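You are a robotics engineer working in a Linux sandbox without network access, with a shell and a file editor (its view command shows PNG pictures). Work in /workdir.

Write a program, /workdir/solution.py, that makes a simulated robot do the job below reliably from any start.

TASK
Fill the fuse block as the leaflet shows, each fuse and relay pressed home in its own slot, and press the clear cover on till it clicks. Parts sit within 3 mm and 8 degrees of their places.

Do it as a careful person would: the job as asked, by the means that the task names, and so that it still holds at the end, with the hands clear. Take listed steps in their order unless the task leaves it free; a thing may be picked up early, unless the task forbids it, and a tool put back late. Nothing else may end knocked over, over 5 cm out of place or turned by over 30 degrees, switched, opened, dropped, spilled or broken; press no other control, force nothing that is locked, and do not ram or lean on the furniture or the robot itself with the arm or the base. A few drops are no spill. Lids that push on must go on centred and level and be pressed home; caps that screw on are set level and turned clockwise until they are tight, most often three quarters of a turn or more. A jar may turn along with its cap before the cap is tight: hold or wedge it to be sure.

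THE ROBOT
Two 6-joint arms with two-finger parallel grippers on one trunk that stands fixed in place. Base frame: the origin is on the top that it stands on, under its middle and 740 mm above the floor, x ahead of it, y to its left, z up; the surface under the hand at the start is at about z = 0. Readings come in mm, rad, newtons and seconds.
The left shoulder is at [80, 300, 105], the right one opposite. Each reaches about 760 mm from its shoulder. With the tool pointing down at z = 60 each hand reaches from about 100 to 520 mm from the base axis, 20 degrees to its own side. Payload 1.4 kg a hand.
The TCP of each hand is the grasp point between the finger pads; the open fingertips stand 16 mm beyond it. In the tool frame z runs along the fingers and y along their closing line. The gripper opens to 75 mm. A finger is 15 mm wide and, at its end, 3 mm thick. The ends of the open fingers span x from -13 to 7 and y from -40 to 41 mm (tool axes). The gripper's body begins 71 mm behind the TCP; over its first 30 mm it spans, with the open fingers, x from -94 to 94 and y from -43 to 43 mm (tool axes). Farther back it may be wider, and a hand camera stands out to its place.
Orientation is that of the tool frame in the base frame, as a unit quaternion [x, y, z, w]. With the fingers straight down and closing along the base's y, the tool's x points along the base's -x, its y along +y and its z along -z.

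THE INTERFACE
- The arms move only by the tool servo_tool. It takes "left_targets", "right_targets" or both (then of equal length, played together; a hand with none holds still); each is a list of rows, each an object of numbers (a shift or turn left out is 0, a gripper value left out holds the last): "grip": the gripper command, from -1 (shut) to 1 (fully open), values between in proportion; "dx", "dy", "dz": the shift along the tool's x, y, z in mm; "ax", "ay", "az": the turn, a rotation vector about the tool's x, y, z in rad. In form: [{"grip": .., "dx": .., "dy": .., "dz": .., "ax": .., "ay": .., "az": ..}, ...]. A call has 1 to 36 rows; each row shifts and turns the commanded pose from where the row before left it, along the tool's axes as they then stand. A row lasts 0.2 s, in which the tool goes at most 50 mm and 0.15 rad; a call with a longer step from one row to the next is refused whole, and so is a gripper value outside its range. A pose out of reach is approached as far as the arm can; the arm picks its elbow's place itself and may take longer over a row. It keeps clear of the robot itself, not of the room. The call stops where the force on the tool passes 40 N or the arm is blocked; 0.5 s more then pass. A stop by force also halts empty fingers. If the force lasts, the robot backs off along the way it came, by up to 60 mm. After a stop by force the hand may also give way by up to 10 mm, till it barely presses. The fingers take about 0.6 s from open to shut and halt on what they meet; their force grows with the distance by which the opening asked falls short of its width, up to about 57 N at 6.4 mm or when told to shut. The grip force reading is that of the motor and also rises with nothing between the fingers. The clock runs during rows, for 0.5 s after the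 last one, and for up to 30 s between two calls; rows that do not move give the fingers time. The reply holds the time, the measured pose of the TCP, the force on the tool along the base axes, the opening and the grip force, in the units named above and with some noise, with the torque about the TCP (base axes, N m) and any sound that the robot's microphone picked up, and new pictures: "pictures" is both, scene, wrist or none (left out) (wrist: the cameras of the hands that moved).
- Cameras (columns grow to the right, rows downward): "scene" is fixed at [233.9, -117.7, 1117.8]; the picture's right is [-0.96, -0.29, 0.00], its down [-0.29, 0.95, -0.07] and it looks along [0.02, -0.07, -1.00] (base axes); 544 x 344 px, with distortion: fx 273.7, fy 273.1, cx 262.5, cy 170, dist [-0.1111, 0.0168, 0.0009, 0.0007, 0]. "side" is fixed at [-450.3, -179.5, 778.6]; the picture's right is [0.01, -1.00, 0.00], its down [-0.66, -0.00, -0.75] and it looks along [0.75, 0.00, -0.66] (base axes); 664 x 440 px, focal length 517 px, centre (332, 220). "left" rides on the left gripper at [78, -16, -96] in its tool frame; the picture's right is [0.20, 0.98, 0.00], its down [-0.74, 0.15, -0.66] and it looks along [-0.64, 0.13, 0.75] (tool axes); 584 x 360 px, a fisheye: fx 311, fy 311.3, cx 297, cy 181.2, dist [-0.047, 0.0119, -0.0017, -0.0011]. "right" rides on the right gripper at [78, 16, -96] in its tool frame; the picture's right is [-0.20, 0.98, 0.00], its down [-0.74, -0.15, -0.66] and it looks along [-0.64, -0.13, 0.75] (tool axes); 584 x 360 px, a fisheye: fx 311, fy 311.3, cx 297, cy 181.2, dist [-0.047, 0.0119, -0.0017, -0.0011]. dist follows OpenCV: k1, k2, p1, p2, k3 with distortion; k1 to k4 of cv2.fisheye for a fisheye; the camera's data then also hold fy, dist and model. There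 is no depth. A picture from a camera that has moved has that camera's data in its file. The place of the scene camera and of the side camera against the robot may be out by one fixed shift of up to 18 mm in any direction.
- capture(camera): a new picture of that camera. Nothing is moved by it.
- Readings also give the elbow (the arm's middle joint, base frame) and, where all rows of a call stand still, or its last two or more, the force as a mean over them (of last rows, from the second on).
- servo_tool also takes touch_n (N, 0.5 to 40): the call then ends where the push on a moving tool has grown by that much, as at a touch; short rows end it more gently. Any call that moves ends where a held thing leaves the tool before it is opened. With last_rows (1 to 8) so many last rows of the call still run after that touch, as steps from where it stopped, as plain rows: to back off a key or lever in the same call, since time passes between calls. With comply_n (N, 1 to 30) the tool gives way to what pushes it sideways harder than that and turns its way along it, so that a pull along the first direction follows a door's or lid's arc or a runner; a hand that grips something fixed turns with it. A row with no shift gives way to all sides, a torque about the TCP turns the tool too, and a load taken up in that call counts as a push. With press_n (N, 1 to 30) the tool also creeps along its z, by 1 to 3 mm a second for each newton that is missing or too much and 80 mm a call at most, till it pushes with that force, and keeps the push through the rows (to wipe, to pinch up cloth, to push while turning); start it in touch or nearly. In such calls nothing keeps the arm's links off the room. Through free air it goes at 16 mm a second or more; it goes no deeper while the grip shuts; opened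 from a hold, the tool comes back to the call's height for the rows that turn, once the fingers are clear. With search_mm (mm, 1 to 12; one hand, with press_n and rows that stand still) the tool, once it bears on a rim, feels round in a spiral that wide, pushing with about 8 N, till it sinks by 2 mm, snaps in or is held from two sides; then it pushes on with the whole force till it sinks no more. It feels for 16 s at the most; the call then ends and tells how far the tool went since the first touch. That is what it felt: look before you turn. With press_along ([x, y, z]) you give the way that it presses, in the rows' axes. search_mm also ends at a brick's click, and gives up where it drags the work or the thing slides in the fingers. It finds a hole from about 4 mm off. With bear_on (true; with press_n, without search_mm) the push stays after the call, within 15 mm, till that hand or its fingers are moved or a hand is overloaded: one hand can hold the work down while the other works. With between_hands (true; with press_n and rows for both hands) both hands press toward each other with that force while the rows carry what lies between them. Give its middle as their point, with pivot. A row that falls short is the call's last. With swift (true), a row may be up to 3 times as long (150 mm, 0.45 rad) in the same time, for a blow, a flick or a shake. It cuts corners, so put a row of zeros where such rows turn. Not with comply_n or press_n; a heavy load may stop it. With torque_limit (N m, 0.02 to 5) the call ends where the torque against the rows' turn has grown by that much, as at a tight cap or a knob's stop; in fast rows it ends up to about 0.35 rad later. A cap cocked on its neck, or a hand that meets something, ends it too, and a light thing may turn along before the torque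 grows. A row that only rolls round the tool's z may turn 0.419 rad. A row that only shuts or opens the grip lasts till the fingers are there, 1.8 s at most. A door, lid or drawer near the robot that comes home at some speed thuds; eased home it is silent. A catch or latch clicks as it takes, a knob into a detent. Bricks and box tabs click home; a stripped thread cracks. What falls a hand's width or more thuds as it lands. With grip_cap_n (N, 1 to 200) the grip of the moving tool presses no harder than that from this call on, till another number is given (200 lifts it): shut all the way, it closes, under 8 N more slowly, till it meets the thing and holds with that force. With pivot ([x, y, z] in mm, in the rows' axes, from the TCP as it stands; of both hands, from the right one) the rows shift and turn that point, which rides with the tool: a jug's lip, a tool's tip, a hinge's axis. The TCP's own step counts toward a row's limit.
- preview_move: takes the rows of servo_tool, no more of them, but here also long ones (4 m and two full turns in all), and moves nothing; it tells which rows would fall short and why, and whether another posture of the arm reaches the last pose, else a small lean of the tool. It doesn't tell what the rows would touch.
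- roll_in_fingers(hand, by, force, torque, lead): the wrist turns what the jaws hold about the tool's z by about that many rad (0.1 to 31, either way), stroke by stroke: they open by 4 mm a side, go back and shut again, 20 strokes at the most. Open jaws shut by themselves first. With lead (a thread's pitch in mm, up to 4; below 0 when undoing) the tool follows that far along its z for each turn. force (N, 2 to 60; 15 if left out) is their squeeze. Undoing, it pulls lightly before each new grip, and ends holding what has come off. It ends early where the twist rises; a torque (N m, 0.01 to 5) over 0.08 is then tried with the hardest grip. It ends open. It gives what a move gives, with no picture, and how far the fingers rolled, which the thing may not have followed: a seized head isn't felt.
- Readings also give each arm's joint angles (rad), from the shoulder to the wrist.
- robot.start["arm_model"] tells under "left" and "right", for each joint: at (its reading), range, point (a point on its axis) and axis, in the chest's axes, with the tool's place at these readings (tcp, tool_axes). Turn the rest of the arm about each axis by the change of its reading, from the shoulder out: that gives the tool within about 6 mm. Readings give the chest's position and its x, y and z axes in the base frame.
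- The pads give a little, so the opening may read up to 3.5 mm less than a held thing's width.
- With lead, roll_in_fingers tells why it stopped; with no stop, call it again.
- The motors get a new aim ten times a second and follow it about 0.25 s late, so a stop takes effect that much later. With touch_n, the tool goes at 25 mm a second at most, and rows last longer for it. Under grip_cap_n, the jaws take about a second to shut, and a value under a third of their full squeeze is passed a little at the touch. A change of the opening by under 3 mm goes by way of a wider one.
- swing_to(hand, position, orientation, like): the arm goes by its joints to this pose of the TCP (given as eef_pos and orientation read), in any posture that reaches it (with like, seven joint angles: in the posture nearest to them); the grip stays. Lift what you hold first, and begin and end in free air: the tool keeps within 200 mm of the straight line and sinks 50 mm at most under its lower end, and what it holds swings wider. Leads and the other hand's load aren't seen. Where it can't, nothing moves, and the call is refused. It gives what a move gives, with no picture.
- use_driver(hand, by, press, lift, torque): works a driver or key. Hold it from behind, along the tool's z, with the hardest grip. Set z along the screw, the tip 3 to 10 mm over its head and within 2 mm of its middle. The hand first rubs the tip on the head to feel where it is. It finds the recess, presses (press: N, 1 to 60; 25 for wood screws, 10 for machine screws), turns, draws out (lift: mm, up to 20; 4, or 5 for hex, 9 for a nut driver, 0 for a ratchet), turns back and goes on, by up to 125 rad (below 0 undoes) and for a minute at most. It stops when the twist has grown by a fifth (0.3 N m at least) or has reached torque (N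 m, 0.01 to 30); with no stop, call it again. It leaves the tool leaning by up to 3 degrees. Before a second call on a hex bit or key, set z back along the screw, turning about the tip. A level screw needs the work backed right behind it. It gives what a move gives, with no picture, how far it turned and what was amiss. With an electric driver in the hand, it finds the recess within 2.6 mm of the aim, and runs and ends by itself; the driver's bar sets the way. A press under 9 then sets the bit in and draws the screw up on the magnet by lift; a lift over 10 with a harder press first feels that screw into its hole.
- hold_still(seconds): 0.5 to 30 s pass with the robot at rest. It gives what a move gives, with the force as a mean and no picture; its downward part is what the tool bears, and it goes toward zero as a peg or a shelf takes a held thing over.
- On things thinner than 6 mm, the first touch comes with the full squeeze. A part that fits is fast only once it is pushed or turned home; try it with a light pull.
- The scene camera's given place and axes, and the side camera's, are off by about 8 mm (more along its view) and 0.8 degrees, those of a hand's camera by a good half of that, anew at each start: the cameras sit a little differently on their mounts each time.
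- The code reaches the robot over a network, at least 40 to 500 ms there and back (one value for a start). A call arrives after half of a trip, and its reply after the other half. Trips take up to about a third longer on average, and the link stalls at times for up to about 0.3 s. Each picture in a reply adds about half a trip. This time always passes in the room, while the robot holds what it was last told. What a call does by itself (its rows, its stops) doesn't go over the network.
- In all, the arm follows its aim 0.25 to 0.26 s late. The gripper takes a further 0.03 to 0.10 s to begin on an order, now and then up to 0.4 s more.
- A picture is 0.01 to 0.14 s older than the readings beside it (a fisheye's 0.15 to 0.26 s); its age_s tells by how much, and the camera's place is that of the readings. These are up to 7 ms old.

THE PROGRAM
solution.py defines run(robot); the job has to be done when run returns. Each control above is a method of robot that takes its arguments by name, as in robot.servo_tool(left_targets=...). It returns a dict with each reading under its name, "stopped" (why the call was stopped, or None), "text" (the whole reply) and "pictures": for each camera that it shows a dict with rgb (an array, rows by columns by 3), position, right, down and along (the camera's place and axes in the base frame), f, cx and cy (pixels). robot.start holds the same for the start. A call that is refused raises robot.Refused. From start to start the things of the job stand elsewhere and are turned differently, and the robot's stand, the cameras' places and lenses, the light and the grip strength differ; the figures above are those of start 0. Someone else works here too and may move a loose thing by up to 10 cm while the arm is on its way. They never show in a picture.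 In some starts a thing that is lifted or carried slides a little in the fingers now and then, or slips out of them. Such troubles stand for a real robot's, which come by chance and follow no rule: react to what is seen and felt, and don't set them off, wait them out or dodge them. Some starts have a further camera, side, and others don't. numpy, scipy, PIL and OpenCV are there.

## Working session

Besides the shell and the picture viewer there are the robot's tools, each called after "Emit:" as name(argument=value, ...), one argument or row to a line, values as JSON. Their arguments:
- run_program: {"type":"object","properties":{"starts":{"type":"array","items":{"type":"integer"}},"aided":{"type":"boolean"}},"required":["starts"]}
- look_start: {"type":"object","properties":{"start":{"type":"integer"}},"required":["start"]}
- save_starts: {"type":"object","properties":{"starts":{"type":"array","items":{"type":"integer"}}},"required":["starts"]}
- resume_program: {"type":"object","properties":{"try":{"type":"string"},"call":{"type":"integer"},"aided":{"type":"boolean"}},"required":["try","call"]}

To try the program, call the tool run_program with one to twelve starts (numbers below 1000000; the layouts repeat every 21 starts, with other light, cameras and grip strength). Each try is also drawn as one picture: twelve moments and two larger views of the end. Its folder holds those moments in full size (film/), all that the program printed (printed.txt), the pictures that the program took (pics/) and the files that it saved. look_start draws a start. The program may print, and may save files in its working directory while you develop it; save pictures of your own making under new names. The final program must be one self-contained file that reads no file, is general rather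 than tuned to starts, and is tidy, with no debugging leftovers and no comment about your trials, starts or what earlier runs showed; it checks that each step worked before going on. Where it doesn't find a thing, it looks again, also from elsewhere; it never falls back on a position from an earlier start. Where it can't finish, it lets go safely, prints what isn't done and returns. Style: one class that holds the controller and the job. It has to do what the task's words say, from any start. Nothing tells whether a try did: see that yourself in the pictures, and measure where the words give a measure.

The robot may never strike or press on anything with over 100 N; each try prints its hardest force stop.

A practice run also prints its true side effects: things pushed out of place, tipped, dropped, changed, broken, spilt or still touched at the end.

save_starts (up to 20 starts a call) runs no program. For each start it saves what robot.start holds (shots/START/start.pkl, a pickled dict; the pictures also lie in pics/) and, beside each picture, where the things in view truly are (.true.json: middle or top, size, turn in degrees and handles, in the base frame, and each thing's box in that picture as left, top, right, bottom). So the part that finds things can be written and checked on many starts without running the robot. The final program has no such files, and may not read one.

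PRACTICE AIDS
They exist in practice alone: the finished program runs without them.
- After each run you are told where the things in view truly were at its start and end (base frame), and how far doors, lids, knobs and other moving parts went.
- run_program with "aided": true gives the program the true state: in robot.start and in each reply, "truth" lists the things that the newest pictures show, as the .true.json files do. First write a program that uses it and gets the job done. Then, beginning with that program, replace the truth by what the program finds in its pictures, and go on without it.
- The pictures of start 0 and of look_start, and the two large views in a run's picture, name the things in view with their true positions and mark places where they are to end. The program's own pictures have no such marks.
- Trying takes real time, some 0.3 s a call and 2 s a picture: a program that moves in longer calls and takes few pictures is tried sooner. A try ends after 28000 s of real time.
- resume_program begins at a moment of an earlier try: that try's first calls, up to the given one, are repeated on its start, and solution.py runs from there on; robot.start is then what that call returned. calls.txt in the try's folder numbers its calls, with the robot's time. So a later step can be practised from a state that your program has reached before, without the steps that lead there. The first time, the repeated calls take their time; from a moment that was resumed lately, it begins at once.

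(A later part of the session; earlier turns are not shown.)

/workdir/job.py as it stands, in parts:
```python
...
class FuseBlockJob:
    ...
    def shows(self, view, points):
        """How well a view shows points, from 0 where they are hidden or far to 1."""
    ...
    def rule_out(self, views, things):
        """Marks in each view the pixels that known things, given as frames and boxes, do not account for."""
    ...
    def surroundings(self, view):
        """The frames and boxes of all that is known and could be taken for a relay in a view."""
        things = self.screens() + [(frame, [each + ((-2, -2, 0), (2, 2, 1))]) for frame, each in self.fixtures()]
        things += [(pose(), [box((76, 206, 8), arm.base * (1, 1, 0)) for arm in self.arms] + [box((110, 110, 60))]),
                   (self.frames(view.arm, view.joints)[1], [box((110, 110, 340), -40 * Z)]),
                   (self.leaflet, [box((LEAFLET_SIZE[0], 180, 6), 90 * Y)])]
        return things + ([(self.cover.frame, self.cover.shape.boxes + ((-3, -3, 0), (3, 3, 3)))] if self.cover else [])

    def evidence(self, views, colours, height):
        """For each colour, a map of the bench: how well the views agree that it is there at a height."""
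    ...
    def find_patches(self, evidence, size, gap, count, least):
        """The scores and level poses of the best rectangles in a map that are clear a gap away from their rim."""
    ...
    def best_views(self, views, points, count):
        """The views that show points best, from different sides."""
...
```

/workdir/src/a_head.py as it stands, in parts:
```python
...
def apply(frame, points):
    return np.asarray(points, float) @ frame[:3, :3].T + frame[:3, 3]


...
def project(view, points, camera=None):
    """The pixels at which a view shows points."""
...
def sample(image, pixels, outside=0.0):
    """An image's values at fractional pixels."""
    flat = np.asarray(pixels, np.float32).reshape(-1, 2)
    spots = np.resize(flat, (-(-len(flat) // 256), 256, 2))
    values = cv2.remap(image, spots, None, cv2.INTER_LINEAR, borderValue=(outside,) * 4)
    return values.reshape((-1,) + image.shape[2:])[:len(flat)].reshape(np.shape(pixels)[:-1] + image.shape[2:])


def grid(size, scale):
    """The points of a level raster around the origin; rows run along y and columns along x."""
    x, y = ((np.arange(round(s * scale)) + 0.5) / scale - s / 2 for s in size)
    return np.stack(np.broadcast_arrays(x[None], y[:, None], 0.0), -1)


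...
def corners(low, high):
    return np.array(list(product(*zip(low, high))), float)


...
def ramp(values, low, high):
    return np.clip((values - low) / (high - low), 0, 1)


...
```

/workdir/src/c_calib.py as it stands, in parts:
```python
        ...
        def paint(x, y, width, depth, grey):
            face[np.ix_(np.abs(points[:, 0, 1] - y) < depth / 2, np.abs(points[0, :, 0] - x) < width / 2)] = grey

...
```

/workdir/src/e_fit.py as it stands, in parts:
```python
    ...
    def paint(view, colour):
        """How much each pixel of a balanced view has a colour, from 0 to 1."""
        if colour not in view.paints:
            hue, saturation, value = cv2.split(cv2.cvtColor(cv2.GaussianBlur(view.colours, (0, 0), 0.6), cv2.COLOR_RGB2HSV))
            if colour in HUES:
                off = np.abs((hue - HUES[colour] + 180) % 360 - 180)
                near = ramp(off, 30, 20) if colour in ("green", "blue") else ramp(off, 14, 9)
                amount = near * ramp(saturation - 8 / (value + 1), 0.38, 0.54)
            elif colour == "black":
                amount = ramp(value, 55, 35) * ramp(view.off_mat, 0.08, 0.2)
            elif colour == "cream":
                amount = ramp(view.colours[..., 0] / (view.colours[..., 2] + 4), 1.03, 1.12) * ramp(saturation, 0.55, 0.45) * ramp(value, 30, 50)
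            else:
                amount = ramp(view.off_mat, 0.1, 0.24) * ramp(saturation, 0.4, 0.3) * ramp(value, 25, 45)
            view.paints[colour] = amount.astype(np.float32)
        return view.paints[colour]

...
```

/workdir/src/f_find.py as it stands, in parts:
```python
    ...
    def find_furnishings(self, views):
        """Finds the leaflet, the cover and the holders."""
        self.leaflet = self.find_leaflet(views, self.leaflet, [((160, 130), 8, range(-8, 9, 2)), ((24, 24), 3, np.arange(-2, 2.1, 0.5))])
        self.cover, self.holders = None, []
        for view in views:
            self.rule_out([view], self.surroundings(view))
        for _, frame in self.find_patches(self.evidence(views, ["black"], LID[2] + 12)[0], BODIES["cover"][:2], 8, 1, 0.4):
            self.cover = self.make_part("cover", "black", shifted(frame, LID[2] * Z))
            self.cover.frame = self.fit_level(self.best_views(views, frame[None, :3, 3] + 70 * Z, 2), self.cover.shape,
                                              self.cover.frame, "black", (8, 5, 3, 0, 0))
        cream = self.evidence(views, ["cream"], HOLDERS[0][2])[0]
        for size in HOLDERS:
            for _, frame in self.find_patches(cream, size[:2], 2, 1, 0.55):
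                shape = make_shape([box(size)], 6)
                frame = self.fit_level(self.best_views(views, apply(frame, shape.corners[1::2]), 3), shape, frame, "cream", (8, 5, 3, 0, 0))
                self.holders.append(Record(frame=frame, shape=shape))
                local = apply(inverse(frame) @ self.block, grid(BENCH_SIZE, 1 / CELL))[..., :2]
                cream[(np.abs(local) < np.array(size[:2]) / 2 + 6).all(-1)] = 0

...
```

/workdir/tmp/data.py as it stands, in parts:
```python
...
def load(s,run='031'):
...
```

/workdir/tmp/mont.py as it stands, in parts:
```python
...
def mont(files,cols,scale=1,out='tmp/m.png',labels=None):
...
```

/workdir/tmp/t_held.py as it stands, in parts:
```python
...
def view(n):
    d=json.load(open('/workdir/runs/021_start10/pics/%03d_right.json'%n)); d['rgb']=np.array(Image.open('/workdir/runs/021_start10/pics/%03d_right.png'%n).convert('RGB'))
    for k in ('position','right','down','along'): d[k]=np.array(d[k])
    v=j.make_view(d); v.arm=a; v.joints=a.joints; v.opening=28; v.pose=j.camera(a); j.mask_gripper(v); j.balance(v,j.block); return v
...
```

```bash
cd /workdir; cat src/g_plan.py src/h_hand.py src/y_job.py; cat build.sh
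```

```text
    # ---- Planning how to hold a part and where to take it ----

    def fixtures(self):
        """The frames and boxes of the block and the holders: what a part may lie on."""
        boxes = [box((*PLATE_SIZE, PLATE_Z), -FACE_Z * Z), box((*BODY_SIZE, LEDGE_Z), -FACE_Z * Z),
                 box((*FACE_SIZE, FACE_Z), -FACE_Z * Z), box((130, 30, 18), (0, 66, -31))]
        boxes += [box((14, 14, 17), (x, y, -FACE_Z)) for x in (-117, 117) for y in (-60, 60)]
        return [(self.block, each) for each in boxes] + [(each.frame, each.shape.boxes[0]) for each in self.holders]

    def obstacles(self, part):
        """The solids that the hand must miss when it takes a part, widened a little for what is not known."""
        solids = [solid(pose(), (-2000, -2000, -100), (2000, 2000, 0))] + self.backdrop()
        solids += [solid(frame, low - (2, 2, 0), high + (2, 2, 0)) for frame, (low, high) in self.fixtures()]
        for other in self.parts + [self.cover] * bool(self.cover):
            low, high = other.shape.corners.min(0), other.shape.corners.max(0)
            if other is part:
                solids += [solid(part.frame, *part.shape.boxes[1])] * (part is self.cover)
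            elif other is self.cover:
                solids += [solid(other.frame, low - 6, high + 6) for low, high in other.shape.boxes]
            elif other.sure:
                solids.append(solid(other.frame, low - 2, high + 2))
            else:
                reach = np.linalg.norm(other.shape.size) / 2 + 3
                middle = apply(other.frame, other.shape.middle)
                solids.append(solid(pose(middle), (-reach, -reach, -middle[2]), (reach, reach, np.ptp(other.shape.corners[:, 2]) - middle[2])))
        return solids

    @staticmethod
    def resting(shape, axes, place):
        """The pose of a part that rests with the given axes, its body's middle above a place."""
        return pose(place - axes @ shape.middle * (1, 1, 0) - (shape.corners @ axes[2]).min() * Z, axes)

    @staticmethod
    def ways_to_hold(frame):
        """Tool axes in a part's frame, with the jaws on two opposite faces and the fingers coming from above."""
        for axis, sign in product(range(3), (1, -1)):
            closing, first = sign * np.eye(3)[axis], np.roll(np.eye(3)[axis], 1)
            for angle in np.arange(0, 360, 5) * DEG if abs(frame[2, axis]) < 0.6 else ():
                along = np.cos(angle) * first + np.sin(angle) * np.roll(first, 1)
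                if frame[2, :3] @ along < -0.55:
                    yield np.stack([np.cross(closing, along), closing, along], 1)

    @staticmethod
    def grip(part, axes, frames):
        """The tool's pose in a part's frame: deep on the body, but above what the part rests on in each frame."""
        shape = part.shape
        place = shape.middle - axes @ (TIP - (5 + shape.size[2] / 9) * Z)
        tips = FINGER_END @ axes.T
        for frame in frames:
            up = frame[2, :3]
            floor = (shape.corners[:8] @ up).min() + (1.5 + shape.size[2] / 12) * (up[2] > 0.9)
            place = place + up * max(0.0, floor - ((tips + place) @ up).min())
        return pose(place, axes)

    def opening_for(self, arm, tool, width, solids, spare=0.0):
        """The widest useful opening with which the hand is clear at a pose and can rise from it, or None."""
        joints = self.joints_for(arm, tool, 0.04 + spare / 40)
        if joints is None or self.joints_for(arm, shifted(tool, 45 * Z)) is None:
            return None
        near = [each for each in solids if np.linalg.norm(np.maximum(np.abs(apply(each[0], tool[:3, 3])) - each[1], 0)) < 330]
        for play in (14, 10, 7, 5):
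            hand = self.hand_points(arm, min(width + play + spare, FULL_OPENING))
            gaps = self.gaps(arm, joints, near, hand)
            needed = np.full(len(gaps), 4.0 + spare)
            needed[:len(hand)] = np.linalg.norm((hand - TIP) * (1, 0, 1), axis=1) * (0.035 + spare / 100) - 0.8
            if (gaps > needed).all():
                return min(width + play, FULL_OPENING)
        return None

    def find_move(self, arm, part, frame, targets, solids, spare=0.0):
        """The easiest move that takes a part from a pose to one of the targets, or None."""
        options = []
        for axes in self.ways_to_hold(frame):
            axis = int(np.abs(axes[:, 1]).argmax())
            if part.shape.size[axis] > FULL_OPENING - 8:
                continue
            for target in targets:
                ends = frame, target.frame
                if slant(target.frame[:3, :3] @ axes) > 57 * DEG or target.home and axis == 2:
                    continue
                grip = self.grip(part, axes, ends)
                joints = [self.joints_for(arm, end @ grip, 0.04 + spare / 40) for end in ends]
                if joints[0] is not None and joints[1] is not None:
                    cost = sum(4 * slant(end @ grip) ** 2 + 0.03 * each[5] ** 4 + 0.3 * max(0, 1 - each[2]) for end, each in zip(ends, joints))
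                    cost += {"cover": (1, 0, 9), "relay": (0, 0, 3)}.get(part.kind, (0, 1, 3))[axis]
                    options.append(Record(arm=arm, axes=axes, grip=grip, target=target, width=part.shape.size[axis], cost=cost))
        for move in sorted(options, key=lambda move: move.cost)[:40]:
            move.opening = self.opening_for(arm, frame @ move.grip, move.width, solids, spare)
            move.release = move.opening and self.opening_for(arm, move.target.frame @ move.grip, move.width, solids, spare)
            if move.release:
                return move
        return None

    def free_places(self, part, solids):
        """Places where a part can be put down in the working arm's reach: on the block's face, then on the mat."""
        reach = np.linalg.norm(np.ptp(part.shape.corners, axis=0)) / 2 + 12
        face = apply(self.block, [(x, 33, 0) for x in (0, -30, 30, -55, 55)] if part.kind in ("small", "maxi") else np.zeros((0, 3)))
        mat = apply(self.block, grid((900, 600), 1 / 30).reshape(-1, 3)) * (1, 1, 0)
        local, out = apply(inverse(self.block), mat)[:, :2], np.linalg.norm((mat - self.worker.base)[:, :2], axis=1)
        mat = mat[(local > BENCH_LOW + 90).all(1) & (out > 190) & (out < 400) & (mat[:, 0] > 90) & (np.hypot(mat[:, 0], mat[:, 1]) > 140)]
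        room = np.minimum(distance_to_solids(mat + 5 * Z, solids[1:]), 110)
        mat = mat[np.argsort(-room)][:(room > reach).sum()]
        chosen = list(face[distance_to_solids(face + (reach + 1) * Z, solids) > reach - 1])
        for place in mat:
            if all(np.linalg.norm(place - other) > 50 for other in chosen) and len(chosen) < 16:
                chosen.append(place)
        return chosen

    def next_targets(self, part, frame, slot, places):
        """The poses that bring a part nearer to its slot: the slot itself, or else lying or standing on the mat."""
        flips = (0,) if part.kind == "relay" else (0, np.pi)
        homes = [Record(frame=self.block @ slot @ pose(axes=turn(Z * flip)), home=True) for flip in flips]
        if frame[2, 2] > 0.6 or frame[2, 2] > -0.6 and part.kind != "relay":
            return homes
        axes = [turn(X * np.pi / 2), turn(-X * np.pi / 2)] if frame[2, 2] < -0.6 else [np.eye(3)]
        return [Record(frame=self.resting(part.shape, turn(Z * yaw) @ each, place), home=False)
                for place in [place for place in places if place[2] < 1][:4] for each in axes
                for yaw in heading(place - self.worker.base) + np.arange(4) * np.pi / 2]

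    def plan(self, part, slot):
        """The next move for a part: onward if that can be done, or else to a place from which it can."""
        solids = self.obstacles(part)
        places = self.free_places(part, solids)
        move = self.find_move(self.worker, part, part.frame, self.next_targets(part, part.frame, slot, places), solids)
        if move:
            return move
        up = np.eye(3)[np.abs(part.frame[2, :3]).argmax()]
        up = part.frame[:3, :3] @ up * np.sign(part.frame[2, :3] @ up)
        level = turn(unit(np.cross(up, Z)) * np.arccos(np.clip(up[2], -1, 1))) @ part.frame[:3, :3]
        for arm in (self.worker, self.helper):
            if not any(self.opening_for(arm, part.frame @ self.grip(part, axes, [part.frame]), np.abs(axes[:, 1]) @ part.shape.size, solids)
                       for axes in self.ways_to_hold(part.frame)):
                continue
            fallback = None
            for place in places:
                moves = []
                for yaw in np.arange(0, 360, 15) * DEG:
                    stage = Record(frame=self.resting(part.shape, turn(Z * yaw) @ level, place), home=False)
                    first = self.find_move(arm, part, part.frame, [stage], solids)
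                    onward = first and self.find_move(self.worker, part, stage.frame, self.next_targets(part, stage.frame, slot, places), solids, 4)
                    if onward:
                        moves.append((first.cost + onward.cost, yaw, first))
                    elif first and (fallback is None or first.cost < fallback.cost):
                        fallback = first
                if moves:
                    return min(moves)[2]
            if fallback:
                return fallback
        raise Setback("neither hand can take hold of it")

    # ---- Taking a part and putting it down ----

    @staticmethod
    def lowest(frame, points):
        return apply(frame, points)[:, 2].min()

    def hover(self, part, move):
        """The tool's pose above a part, from which the hand's camera sees it between the fingers."""
        tool = part.frame @ move.grip
        top = apply(part.frame, part.shape.corners)[:, 2].max()
        return shifted(tool, np.clip(top + 20 - self.lowest(tool, FINGER_END), 35, 45) * Z)

    def fit_held(self, part, view, doubt, ground=None):
        """Corrects how a part sits in the fingers from a view; ground is the block's pose if the part rests on it."""
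        shape, hold, tool = part.shape, part.hold, self.tool(view.arm, view.joints)

        def prior(frame):
            now = inverse(tool) @ frame
            slide = apply(now, shape.middle) - apply(hold, shape.middle)
            gap = self.lowest(inverse(ground) @ frame, part.foot) if ground is not None else 0
            return np.r_[slide / (doubt, 0.5, doubt), turn_vector(now[:3, :3] @ hold[:3, :3].T) / (0.012, 0.025, 0.012),
                         gap / 0.2]

        frame, _, _ = self.fit_shape([view], shape, tool @ hold, part.colour, prior,
                                     (5, 3, 0, 0, 0) if part.colour in HUES else (0,) * 5)
        part.hold = inverse(tool) @ frame

    def take(self, part, move):
        """Lowers the open hand around a part, onto its support if the part is thin, and lifts it."""
        arm, shape, tool = move.arm, part.shape, part.frame @ move.grip
        heights = apply(part.frame, shape.corners)[:, 2]
        touches = self.lowest(tool, FINGER_END) < heights.min() + 1.5
        rise = heights.max() + 5 - self.lowest(tool, FINGER_END)
        self.settle(arm, shifted(tool, rise * Z), 1.0 if part.kind == "small" else 1.5)
        self.move_by(arm, -(rise + 3 * touches) * Z, still=1)
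        tool = self.tool(arm)
        if touches:
            tool = shifted(tool, (heights.min() - self.lowest(tool, FINGER_END)) * Z)
        self.close_on(arm, move.width)
        found = inverse(tool) @ part.frame
        axes = turn(np.cross(found[:3, :3] @ move.axes[:, 1], Y)) @ found[:3, :3]
        part.hold = pose(apply(found, shape.middle) * (1, 0, 1) - axes @ shape.middle, axes)
        part.width, part.carried, part.views = move.width, True, []
        arm.load = apply(part.hold, shape.corners)
        self.check_hold(arm, part)
        if move.target.home and heights.min() > FACE_Z - 3:
            part.foot = shape.corners[heights < heights.min() + 1].mean(0, keepdims=True)
            view = self.look(arm)
            self.fit_held(part, view, 2, self.seen_block(view, self.block))
        self.move_by(arm, 45 * Z, 10)
        self.check_hold(arm, part)

    def check_hold(self, arm, part):
        if not -4 < self.width(arm) - part.width < 1.5:
            raise Setback("it is not between the fingers")

    def let_go(self, part, move):
        """Opens the hand and takes it up from a part."""
        arm = move.arm
        self.set_opening(arm, move.release)
        part.carried, arm.load = False, np.zeros((0, 3))
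        self.move_by(arm, 45 * Z, 10)

    def put_down(self, part, move):
        arm, frame = move.arm, move.target.frame
        tool = frame @ inverse(part.hold)
        self.travel(arm, self.posture(arm, shifted(tool, 40 * Z)))
        self.check_hold(arm, part)
        self.glide(arm, shifted(tool, 6 * Z), lag=True)
        self.move_by(arm, -9 * Z, 2.5, still=1)
        self.check_hold(arm, part)
        middle = apply(self.tool(arm) @ part.hold, part.shape.middle)
        part.frame = shifted(frame, (middle - apply(frame, part.shape.middle)) * (1, 1, 0))
        self.let_go(part, move)

    # ---- Pressing a part home ----

    def push(self, arm, start, point, forces):
        """Leans on a point with a series of forces, by aiming the soft joints beyond a posture.

        Gives False, and does nothing, if that is more than the joints can give in this posture.
        """
        local = apply(inverse(self.tool(arm)), point)
        lever = slopes(lambda joints: apply(self.tool(arm, joints), local), arm.joints)
        strains, path = np.array(forces) @ lever / STIFFNESS, []
        if np.abs(strains).max() > 13 * DEG or np.linalg.norm(strains @ lever.T, axis=1).max() > 108:
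            return False
        for strain in strains:
            path += self.in_steps(arm, (path or [arm.command])[-1], start + strain, 12)
        self.send(arm, path, still=2)
        return True

    def press(self, arm, start, point, forces):
        """Presses down harder and harder until a catch is heard, and eases off again."""
        self.heard.clear()
        for force in forces:
            if CATCHES & set(self.heard) or not self.push(arm, start, point, [-force * Z]):
                break
            self.trace('press', force, self.heard, self.reply['stopped'], np.array(self.reply[arm.name + '_ft_force']))
        self.push(arm, start, point, [-3 * Z])
        return bool(CATCHES & set(self.heard))

    def insert(self, part, move):
        """Stands a part lightly on its slot and presses it in; if it does not sink, tries just beside."""
        arm, slot, block = move.arm, inverse(self.block) @ move.target.frame, self.block
        length, drift = BLADE_LENGTHS[part.kind], np.zeros(3)
        part.foot = part.shape.corners[:, 2].min() * Z[None]

        def tool(shift):
            return block @ shifted(slot, shift + length * Z) @ inverse(part.hold)

        def offset():
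            return apply(inverse(block) @ self.tool(arm) @ part.hold, part.foot[0]) - apply(slot, part.foot[0] + length * Z)

        self.travel(arm, self.posture(arm, tool(30 * Z)), still=1)
        self.check_hold(arm, part)
        view = self.look(arm)
        block = self.seen_block(view, block)
        self.fit_held(part, view, 0.5)
        pecks = [np.r_[peck, 0] for peck in PECKS]
        for _ in range(len(pecks) + 3):
            self.settle(arm, tool(pecks[0] - drift + 3 * Z), 1.0, 2)
            self.move_by(arm, -6.5 * Z, 1.5, still=1)
            self.check_hold(arm, part)
            view = self.look(arm)
            block = self.seen_block(view, block)
            if slant(self.tool(arm)) < 25 * DEG and part.kind in ("small", "maxi"):
                self.fit_held(part, view, 2, block)
            level, off = offset()[2], (offset() - pecks[0]) * (1, 1, 0)
            drift += 0.7 * off
            self.note(part, np.r_[pecks[0][:2], off[:2], level, getattr(view, 'patches', 0)])
            if np.abs(off).max() < 2.5:
                point = apply(self.tool(arm) @ part.hold, part.foot[0])
                start = self.posture(arm, shifted(self.tool(arm, arm.command), -block[:3, :3] @ off))
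                self.push(arm, start, point, [1.5 * side * way - 2 * Z for way in block[:3, 1::-1].T for side in (1, -1)] + [-2 * Z])
                part.home = self.press(arm, start, point, PRESSES[:1])
                if not part.home:
                    view = self.look(arm)
                    block = self.seen_block(view, block)
                    self.note(part, np.r_[offset(), getattr(view, 'patches', 0)])
                if part.home or offset()[2] < min(level - 1.5, -2) or offset()[2] < -4:
                    part.home = part.home or self.press(arm, start, point, PRESSES[1:])
                    part.frame = shifted(move.target.frame, (not part.home) * length / 2 * Z)
                    return self.let_go(part, move)
                pecks.pop(0)
            self.move_by(arm, (length + 5) * Z)
            if not pecks:
                break
        raise Setback("it does not go into its slot")

    def press_from_above(self, part, home):
        """Presses a part that stands in its slot home with the fingertips."""
        arm, top = self.worker, apply(part.frame, part.shape.size[2] * Z)
        yaws = heading(self.block[:, 0]) + np.arange(4) * np.pi / 2
        tools = [pose(top, downward(yaw, pitch)) @ pose(-TIP) for pitch in np.arange(0, 40, 10) * DEG for yaw in yaws]
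        tools = [tool for tool in tools if all(self.joints_for(arm, shifted(tool, up * Z), 0.1) is not None for up in (-10, 40))]
        if not tools:
            raise Setback("it is out of reach")
        tool = min(tools, key=lambda tool: 4 * slant(tool) + abs(self.posture(arm, tool)[5]))
        self.set_opening(arm, 0)
        self.travel(arm, self.posture(arm, shifted(tool, 30 * Z)))
        self.settle(arm, shifted(tool, 5 * Z), 1.5, 2)
        self.move_by(arm, -9 * Z, 2.5)
        part.home = self.press(arm, arm.command, top, PRESSES)
        if part.home:
            part.frame = home
        self.move_by(arm, 40 * Z, 10)

    # ---- The job ----

    def draw_in(self, arm):
        """Shuts a hand and draws it straight in toward its shoulder, out of any nook that it starts in."""
        self.set_opening(arm, 0)
        outward = (self.tool(arm, arm.command)[:3, 3] - arm.base) * (1, 1, 0)
        self.move_by(arm, -unit(outward) * np.clip(np.linalg.norm(outward) - 210, 0, 120), 20)

    def park(self, arm):
        """Folds an arm and turns it away from the block."""
        goal = np.array([-arm.sign * 1.95, -0.4, 1.7, 1.3, 0, 0])
        if np.abs(arm.command - goal).max() > 0.1:
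            self.travel(arm, goal)

    def get_bearings(self):
        """Finds the block and the leaflet, and calibrates the arm that is nearer to the block."""
        view = self.make_view(self.reply["pictures"]["scene"])
        _, self.block = self.search_block(view, np.array([300.0, 0]), 480, np.arange(0, 360, 5) * DEG)
        self.balance(view, self.block)
        self.leaflet = self.find_leaflet([view], self.block @ pose((0, 270, -FACE_Z)),
                                         [((500, 340), 8, range(-24, 25, 2)), ((24, 24), 4, range(-2, 3))])
        behind = inverse(self.block) @ self.leaflet
        self.worker, self.helper = sorted(self.arms, key=lambda arm: np.linalg.norm(self.block[:3, 3] - arm.base))
        self.draw_in(self.helper)
        self.park(self.helper)
        self.calibrate(self.worker, 10)
        self.leaflet = self.block @ behind
        self.learn_labels(self.worker.sightings)

cd /workdir; cat src/[a-z]_*.py > job.py
```

```bash
cd /workdir; cat devutil.py e2.py tmp/data.py tmp/t_find.py tmp/t_plan.py tmp/mont.py; cat solution.py; nproc
```

```text
import sys,pickle,copy,time; sys.path[:0]=['/workdir','/workdir/tmp']
from job import *
import job
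np.set_printoptions(precision=2,suppress=True,linewidth=200)
def slim(v):
    d={k:x for k,x in vars(v).items() if k not in('grey','colours','off_mat','arm','free','rgb','paints')}
    d['rgb']=v.rgb.astype(np.uint8); d['free']=v.free.astype(np.uint8); d['arm']=v.arm.name if v.arm else None
    return d
def fat(d):
    v=Record(**d); v.rgb=v.rgb.astype(np.float32); v.free=v.free.astype(np.float32); v.grey=cv2.cvtColor(v.rgb,cv2.COLOR_RGB2GRAY); v.paints={}; return v
def all_truth(start):
    from cam import truth
    f=[t for t in start['truth'] if t['name']=='leaflet'][0]
    for s in range(21):
        T=truth(s)
        if sum(any(t['name']==u['name'] and t['centre']==u['centre'] for u in T) for t in start['truth'])>=len(start['truth'])-1: return s,T

def offline(L):
    j=FuseBlockJob.__new__(FuseBlockJob); j.arms=L['arms']; j.block=L['block']; j.leaflet=L.get('leaflet'); j.holders=[]; j.parts=[]; j.cover=None
    j.face,j.face_patches=j.draw_face(); j.random=np.random.default_rng(0)
    return j
def wake(j,d):
    v=fat(d); v.arm=next((a for a in j.arms if a.name==d['arm']),None); j.balance(v,j.block); return v
def overlay(j,v,shape,frame,h=40,s=4,centre=None,flip=True):
    c=project(v,apply(frame,shape.middle) if centre is None else centre).round().astype(int)
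    im=cv2.copyMakeBorder(v.rgb.astype(np.uint8)[:,:,::-1],400,400,400,400,0)
    c=np.clip(c,-200,700); im=im[c[1]+400-h:c[1]+400+h,c[0]+400-h:c[0]+400+h]
    im=cv2.resize(im,None,fx=s,fy=s,interpolation=cv2.INTER_CUBIC)
    ch,px,out=j.outline(v,shape,frame)
    for k,p in zip(ch,px): cv2.circle(im,tuple((((p-c+h+0.5)*s-0.5)*16).astype(int)),14,(0,255,255) if shape.on_body[k] else (255,0,255),-1,cv2.LINE_AA,4)
    return im[::-1,::-1].copy() if flip else im

class Spy:
    """counts calls, logs replies"""
    def __init__(s,robot,n=0): s.robot=robot; s.start=robot.start; s.n=n; s.Refused=robot.Refused; s.log=[]
    def __getattr__(s,k):
        def f(**kw):
            r=getattr(s.robot,k)(**kw); s.n+=1; return r
        return f
def dump(j,name):
    r=j.robot; j.robot=None; rep=j.reply; j.reply={k:v for k,v in rep.items() if k!='pictures'}
    for a in j.arms:
        for v in a.sightings: v.paints={}
    pickle.dump((vars(j),r.n),open(name,'wb')); j.robot=r; j.reply=rep
def restore(robot,name,cls=None):
    d,n=pickle.load(open(name,'rb')); cls=cls or FuseBlockJob; j=cls.__new__(cls); vars(j).update(d); j.robot=Spy(robot,n); return j
def load_truth(j,T,M):
    j.parts=[]; j.holders=[]
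    for t in T:
        n=t['name']; R=turn(Z*t['yaw']*DEG)@turn(X*t['tilt']*DEG)
        if n in('fuse holder','relay holder'):
            j.holders.append(Record(frame=M@pose((*t['centre'][:2],0),R),shape=make_shape([box(HOLDERS[n[0]=='r'])]))); continue
        if n=='leaflet' or 'holder' in n or not ('fuse' in n or 'relay' in n): continue
        colour,kind=n.split()[:2]; kind={'cube':'relay','fuse':'cover'}.get(kind,kind); S=SHAPES[kind]; cm=(S.corners.min(0)+S.corners.max(0))/2
        f=pose(np.array(t['centre'])-R@cm,R); low=apply(f,S.corners)[:,2].min(); f[2,3]-=low-min((0,10,18),key=lambda z:abs(z-low)) if min(abs(low-z) for z in (0,10,18))<1.5 else 0
        p=Record(kind=kind,colour='black' if kind=='cover' else colour,shape=S,frame=M@f,sure=True,home=False,carried=False,views=[])
        if kind=='cover': j.cover=p
        else: j.parts.append(p)
from exp import *
def setup(robot,name,first=False):
    j=restore(robot,name,E2); j.begin(robot)
    for a in j.arms: a.adrift=getattr(a,'adrift',True)
    if first:
        j.heard=[]; j.learn_labels(j.worker.sightings); h=[u for u in j.T if u['name']=='fuse holder'][0]
        TB=pose((*h['centre'][:2],44),turn(Z*h['yaw']*DEG))@pose((270,4,0)); load_truth(j,j.T,j.block@inverse(TB))
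    return j
class E2(Exp):
    def trace(j,*a): j.p('     ',*a)
    def note(j,part,what):
        a=j.worker; j.p('   note',round(j.reply['t']),what,'F',np.array(j.reply.get(a.name+'_mean force',j.reply[a.name+'_ft_force'])),'z %.1f'%((j.tool(a)@part.hold)[2,3]-44),j.heard,j.reply['stopped'],[t for t in tr(j,part) if abs(t[0][0])<100 and abs(t[0][1])<70])
    def fit_held(j,part,view,doubt,ground=None):
        h0=part.hold; super().fit_held(part,view,doubt,ground); S=part.shape; f=j.tool(view.arm,view.joints)@part.hold
        j.p('   held',ground is not None,getattr(view,'patches',0),'moved',apply(part.hold,S.middle)-apply(h0,S.middle),turn_vector(part.hold[:3,:3]@h0[:3,:3].T)/DEG,np.array(j.agreement([view],S,f)),'w',j.width(view.arm))
        j.pic(view,S,f,'held',*({'cover':(180,0.867)}.get(part.kind,(78,2))))
    def do(j,part,slot):
        for k in range(4):
            m=j.plan(part,slot); a=m.arm
            j.p(part.kind,'t',round(j.reply['t']),'axis',np.abs(m.axes[:,1]).argmax(),'slant',round(slant(part.frame@m.grip)/DEG),round(slant(m.target.frame@m.grip)/DEG),m.opening,m.release,m.target.home,j.posture(a,part.frame@m.grip)/DEG,j.posture(a,m.target.frame@m.grip)/DEG)
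            j.set_opening(a,m.opening); j.travel(a,j.posture(a,j.hover(part,m)),still=1); v=j.look(a); f0=part.frame
            if part.kind in('small','maxi'): j.snap(part,v,8,flips=k==0 and abs(part.frame[2,2])<.5 and False)
            else: part.frame,_,_=j.fit_shape([v],part.shape,f0,part.colour,lambda h: np.r_[(h[2,:3]-f0[2,:3])/0.01,(h[2,3]-f0[2,3])/0.5],(8,5,3,0,0,0))
            j.p('  seen',difference(f0,part.frame)*(1,1,1,57,57,57)); j.pic(v,part.shape,part.frame,'hover',*({'cover':(180,0.867)}.get(part.kind,(78,2))))
            j.take(part,m); j.p('  taken',j.width(a),apply(part.hold,part.shape.middle))
            if m.target.home:
                j.insert(part,m)
                if not part.home: j.press_from_above(part,m.target.frame)
                j.p('  HOME',part.home,round(j.reply['t'])); return
            j.put_down(part,m)
def slot(k): return pose((*PLAN[k][2:],0))
def tr(j,part):
    t=[t for t in j.reply.get('truth',[]) if t['name'].startswith(part.colour) and part.kind.replace('relay','cube') in t['name'] or part.kind=='cover' and 'cover' in t['name']]
    TB=pose((374.5,-219.2,44),turn(-Z*45*DEG))
    return [(apply(inverse(TB),u['centre']).round(1).tolist(),u['yaw'],u['tilt']) for u in t]
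def seen(j,part,S,lab,pic=False):
    a=j.worker; v=j.look(a); b=j.seen_block(v,j.block); f=inverse(b@S)@j.tool(a)@part.hold
    j.p(lab,getattr(v,'patches',0),'tips',apply(f,part.shape.corners[:,2].min()*Z),turn_vector(f)/DEG,'F',np.array(j.reply[a.name+'_ft_force']),j.heard,tr(j,part))
    if pic: j.pic(v,part.shape,j.tool(a)@part.hold,lab,78,2)
    return b
import sys; sys.path[:0]=['/workdir','/workdir/tmp']
from t_plan import *
from mont import mont
def load(s,run='031'):
    L=pickle.load(open(f'/workdir/runs/{run}_start{s}/log.pkl','rb')); j=offline(L); j.face=L['face']; j.face_patches=L['patches']
    j.worker=next(a for a in j.arms if a.name==L['worker']); j.helper=next(a for a in j.arms if a.name!=L['worker']); j.trace=lambda *a: None
    views=[wake(j,d) for d in L['views']]; close=[(k,wake(j,d)) for k,d in L['close']]
    for v in views+[v for k,v in close]: j.mask_gripper(v)
    w=world(L['layout']); M=j.block@inverse(w.block)
    for p in w.parts+[w.cover]+w.holders: p.frame=M@p.frame
    w.leaflet=M@w.leaflet; j.scene=j.make_view(L['scene']); j.balance(j.scene,j.block)
    return j,views,close,w
if __name__=='__main__':
    ims=[];labs=[]
    for s in (2,4,12,19,15):
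        j,views,close,w=load(s); P=w.parts+[w.cover]
        for k,v in close:
            p=P[k]
            if p.kind=='cover': continue
            c=project(v,apply(p.frame,p.shape.middle)).round().astype(int); h=56
            im=cv2.copyMakeBorder(np.clip(v.colours,0,255).astype(np.uint8)[:,:,::-1],200,200,200,200,0)[c[1]+200-h:c[1]+200+h,c[0]+200-h:c[0]+200+h]
            ims.append(cv2.resize(im[::-1,::-1],(140,140),interpolation=cv2.INTER_CUBIC)); labs.append('%d.%d'%(s,k))
    mont(ims,10,1,'/workdir/tmp/m.png',labs)
from data import *
rows=[]
for s in map(int,sys.argv[1:]):
    j,views,close,w=load(s); t0=time.time(); l0=j.leaflet
    j.find_furnishings(views); d=lambda a,b: np.r_[difference(a,b)[:3],(difference(a,b)[5]/DEG+90)%180-90].round(1)
    print(s,'%.1fs'%(time.time()-t0),'leaf',d(w.leaflet,l0),d(w.leaflet,j.leaflet),'cover',j.cover and d(w.cover.frame,j.cover.frame),'holders',[d(min(w.holders,key=lambda g:np.linalg.norm(g.frame[:3,3]-h.frame[:3,3])).frame,h.frame) for h in j.holders])
    for v in views: j.rule_out([v],j.surroundings(v))
    g=j.evidence(views,['grey'],22)[0]; c=np.max([j.evidence(views,list(HUES),z) for z in (3,12,22)],0)
    cols=np.array([(0,0,255),(0,128,255),(0,255,255),(0,255,0),(255,80,0)],float)
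    rows.append(np.clip(g[...,None]*200+np.tensordot(c,cols,(0,0)),0,255).astype(np.uint8)[::-1]); print(time.time()-t0)
mont(rows,3,1.1,'m.png')
import sys; sys.path[:0]=['/workdir']
from devutil import *
from cam import truth
def world(s):
    st=pickle.load(open(f'/workdir/shots/{s}/start.pkl','rb')); j=FuseBlockJob(Record(start=st)); T=truth(s); R=pickle.load(open('/workdir/tmp/bl.pkl','rb'))
    h=[t for t in T if t['name']=='fuse holder'][0]; j.block=pose((*h['centre'][:2],44),turn(Z*h['yaw']*DEG))@pose((270,4,0))
    if s in(4,5): j.block=R[s][0]
    L=[t for t in T if t['name']=='leaflet'][0]; j.leaflet=pose((*L['centre'][:2],0),turn(Z*L['yaw']*DEG))@pose((0,-96.5,0))
    j.worker,j.helper=sorted(j.arms,key=lambda arm: np.linalg.norm(j.block[:3,3]-arm.base))
    j.helper.command=np.array([-j.helper.sign*1.95,-0.4,1.7,1.3,0,0]); j.worker.command=np.array([-j.worker.sign*1.95,-0.4,1.7,1.3,0,0])
    load_truth(j,T,np.eye(4)); return j
if __name__=='__main__':
  for s in map(int,sys.argv[1:]):
    j=world(s); o=[]; t0=time.time()
    for kind,colour,x,y in PLAN+(('cover','black',0,0),):
        c=[p for p in j.parts+[j.cover] if p and p.kind==kind and p.colour==colour and not p.home]
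        if not c: o.append('--'); continue
        p=c[0]; slot=pose((x,y,36*(kind=='cover'))); txt=kind[0]+colour[0]+':'
        for k in range(5):
            t1=time.time()
            try: m=j.plan(p,slot)
            except Setback: txt+='FAIL'; break
            txt+='%s%s%d/%d%s'%('H' if m.arm is j.helper else '','xyz'[np.abs(m.axes[:,1]).argmax()],round(slant(p.frame@m.grip)/DEG),round(slant(m.target.frame@m.grip)/DEG),'' if m.target.home else ('F,' if m.target.frame[2,3]>40 else 'T,'))
            if time.time()-t1>5: txt+='(%ds)'%(time.time()-t1)
            p.frame=m.target.frame
            if m.target.home: break
        p.home=True; p.frame=j.block@slot; o.append(txt)
    print(s,' '.join(o),round(time.time()-t0),flush=True)
import cv2,sys,numpy as np
def mont(files,cols,scale=1,out='tmp/m.png',labels=None):
    ims=[cv2.imread(f) if isinstance(f,str) else f for f in files]
    ims=[cv2.resize(i,None,fx=scale,fy=scale,interpolation=cv2.INTER_CUBIC) for i in ims]
    h=max(i.shape[0] for i in ims); w=max(i.shape[1] for i in ims)
    rows=(len(ims)+cols-1)//cols
    M=np.zeros((rows*h,cols*w,3),np.uint8)
    for k,i in enumerate(ims):
        M[k//cols*h:k//cols*h+i.shape[0],k%cols*w:k%cols*w+i.shape[1]]=i
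        if labels: cv2.putText(M,str(labels[k]),(k%cols*w+3,k//cols*h+14),0,0.5,(0,255,255),1)
    cv2.imwrite(out,M)
if __name__=='__main__':
    mont(sys.argv[4:],int(sys.argv[2]),float(sys.argv[3]),sys.argv[1],labels=[f.split('/')[-1] for f in sys.argv[4:]])
import sys; sys.path.insert(0,'/workdir')
from e2 import *
import traceback
def run(robot):
    t0=time.time(); j=E2(Spy(robot)); j.begin(robot); s,T=all_truth(robot.start); j.p('layout',s,time.strftime('%H:%M:%S'))
    j.get_bearings(); a=j.worker; j.p('calibrated',round(j.reply['t']),round(time.time()-t0),round(time.process_time()))
    views=list(a.sightings)
    for v in views: v.pose=j.camera(a,v.joints); j.mask_gripper(v)
    j.scan(views,j.table_points(),8); j.p('scanned',len(views),round(j.reply['t']),round(time.time()-t0),round(time.process_time()))
    from t_plan import world
    w=world(s); M=j.block@inverse(w.block); close=[]
    try:
        for k,p in enumerate(w.parts+[w.cover]):
            if p is None: continue
            c=apply(M@p.frame,p.shape.middle); seen=[]
            odd=np.abs(p.frame[2,:3]).max()<0.98 or j.lowest(p.frame,p.shape.corners)>3 or p.kind=='relay' and p.frame[2,2]<.9 or p.frame[2,2]<-.5
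            for n in range(1+odd):
                def merit(t):
                    way=unit(t.pose[:3,3]-c)
                    return j.shows(t,c+np.array([(0,0,0),(0,0,-5.)])).min()*way[2]**0.5*150/np.linalg.norm(t.pose[:3,3]-c)*min([1]+[np.linalg.norm(way-u) for u in seen])
                v=j.look_at(a,[c],(230,300) if p.kind=='cover' else (140,190),merit)
                if v is None: j.p('no view',k); break
                seen.append(unit(v.pose[:3,3]-c)); close.append((k,slim(v)))
    except Exception: j.p(traceback.format_exc())
    arms=[copy.copy(x) for x in j.arms]
    for x in arms: x.sightings=[]
    pickle.dump(dict(layout=s,arms=arms,block=j.block,leaflet=j.leaflet,worker=a.name,views=[slim(v) for v in views],close=close,face=j.face,patches=j.face_patches,scene=robot.start['pictures']['scene']),open('log.pkl','wb'))
    j.p('done',len(close),round(j.reply['t']),j.robot.n,round(time.time()-t0),round(time.process_time()),time.strftime('%H:%M:%S'))
2
```

```bash
cd /workdir/tmp; cat > t_cream.py <<'E'
from data import *
ims=[]
for s in (2,4,12,15,19):
    j,views,close,w=load(s)
    for v in views: j.rule_out([v],j.surroundings(v))
    c=j.evidence(views,['cream','grey'],18)
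    for h in w.holders:
        vs=j.best_views(views,apply(h.frame,h.shape.corners[1::2]),2)
        for v in vs:
            P=apply(h.frame,grid(h.shape.size[:2]-8,0.2).reshape(-1,3)+18*Z); px=project(v,P); ok=j.shows(v,P)>0.1
            col=np.median(sample(v.colours,px)[ok],0); print(s,h.shape.size[1],col,round(col[0]/col[2],2),'cream',np.median(sample(j.paint(v,'cream'),px)[ok]).round(2),'open',np.median(sample(v.open,px)[ok]))
    print([ (round(float(a),2)) for size in HOLDERS for a,_ in j.find_patches(c[0],size[:2],2,2,0.1)],[ (round(float(a),2)) for size in HOLDERS for a,_ in j.find_patches(c[1],size[:2],2,2,0.1)])
    ims.append(np.clip(np.stack([c[1]*200,c[0]*200,c[0]*200],-1),0,255).astype(np.uint8)[::-1])
mont(ims,3,1.1,'m.png')
E
python3 t_cream.py
```

```text
2 56.0 [166.46 164.77 156.21] 1.07 cream 0.14 open 1.0
2 56.0 [176.23 180.07 169.87] 1.04 cream 0.0 open 1.0
2 92.0 [159.56 158.5  149.59] 1.07 cream 0.08 open 1.0
2 92.0 [164.19 167.63 158.2 ] 1.04 cream 0.0 open 1.0
[0.13, 0.19] [0.74, 0.59, 0.83, 0.48]
4 92.0 [187.65 182.5  175.56] 1.07 cream 0.15 open 1.0
4 92.0 [178.66 174.3  165.71] 1.08 cream 0.24 open 1.0
4 56.0 [194.36 191.92 183.48] 1.06 cream 0.06 open 1.0
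4 56.0 [55.86 78.53 62.76] 0.89 cream 0.0 open 1.0
[0.16, 0.13, 0.24, 0.13] [0.75, 0.56, 0.84, 0.56]
12 56.0 [208.77 201.13 189.48] 1.1 cream 0.56 open 1.0
12 56.0 [172.18 166.15 151.62] 1.14 cream 0.81 open 1.0
12 92.0 [189.3  181.29 169.42] 1.12 cream 0.71 open 1.0
12 92.0 [188.08 177.98 165.58] 1.14 cream 0.87 open 1.0
[0.58, 0.39, 0.55, 0.35] [0.78, 0.57, 0.77, 0.48]
15 56.0 [171.55 168.95 158.96] 1.08 cream 0.21 open 1.0
15 56.0 [176.72 176.2  165.48] 1.07 cream 0.14 open 1.0
15 92.0 [179.81 180.33 168.13] 1.07 cream 0.15 open 1.0
15 92.0 [182.08 181.44 171.74] 1.06 cream 0.07 open 1.0
[0.15, 0.14, 0.21, 0.12] [0.76, 0.58, 0.81, 0.53]
19 56.0 [177.05 175.8  163.47] 1.08 cream 0.29 open 1.0
19 56.0 [190.07 182.19 169.84] 1.12 cream 0.64 open 1.0
19 92.0 [204.95 196.65 188.32] 1.09 cream 0.4 open 1.0
19 92.0 [195.74 188.41 178.16] 1.1 cream 0.45 open 1.0
[0.33, 0.32, 0.42, 0.25] [0.79, 0.59, 0.77, 0.53]
```

```bash
cd /workdir; python3 - <<'E'
import re
p='src/e_fit.py'; s=open(p).read()
s=s.replace('''            elif colour == "cream":
                amount = ramp(view.colours[..., 0] / (view.colours[..., 2] + 4), 1.03, 1.12) * ramp(saturation, 0.55, 0.45) * ramp(value, 30, 50)
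''','')
open(p,'w').write(s)
p='src/f_find.py'; s=open(p).read()
s=s.replace('cream = self.evidence(views, ["cream"]','pale = self.evidence(views, ["grey"]').replace('find_patches(cream,','find_patches(pale,').replace('frame, "cream", (8','frame, "grey", (8').replace('cream[(np','pale[(np')
open(p,'w').write(s)
E
sh build.sh; cd tmp; python3 t_find.py 2 4 12 15 19; cp m.png m1.png; python3 data.py
```

```text
2 3.1s leaf [-3.6  7.5  0.   0. ] [-1.1  1.   0.   0. ] cover [-0.4 -1.1 -1.2 -0.3] holders [array([-1.5,  0. ,  0. , -0.1]), array([ 2.3, -1.9, -0.5,  0. ])]
5.937252044677734
4 3.1s leaf [-6.  -4.5  0.   0.5] [-3.5 -7.9  0.   0.5] cover [ 4.7  6.2 -0.7  0.8] holders [array([-8.1, -7. ,  0.7, -0.3]), array([-4.8, -8. , -0.1,  0.1])]
5.921688079833984
12 2.9s leaf [ 2.  -0.5  0.  -0.5] [-0.5  1.   0.   0. ] cover [-1.5  1.6 -0.7 -2. ] holders [array([-1. , -1.2,  0.1, -0.1]), array([ 1.8,  0.6, -0. ,  0.2])]
5.622132062911987
15 3.2s leaf [ 2.4  4.1  0.  -0.5] [-0.1  0.6  0.  -0.5] cover [-1.4 -0.9 -0.8  0.3] holders [array([-2.2, -2.5,  0.3,  0.2]), array([-1.1,  0. ,  0.1,  0.1])]
6.286597967147827
19 3.6s leaf [-2.8  0.2  0.   0.5] [-0.3  1.8  0.   1. ] cover [ 2.9 -1.  -1.2  2. ] holders [array([-2.1, -2. ,  0.1,  0. ]), array([2.1, 0.5, 0.4, 0.1])]
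6.8957929611206055
```

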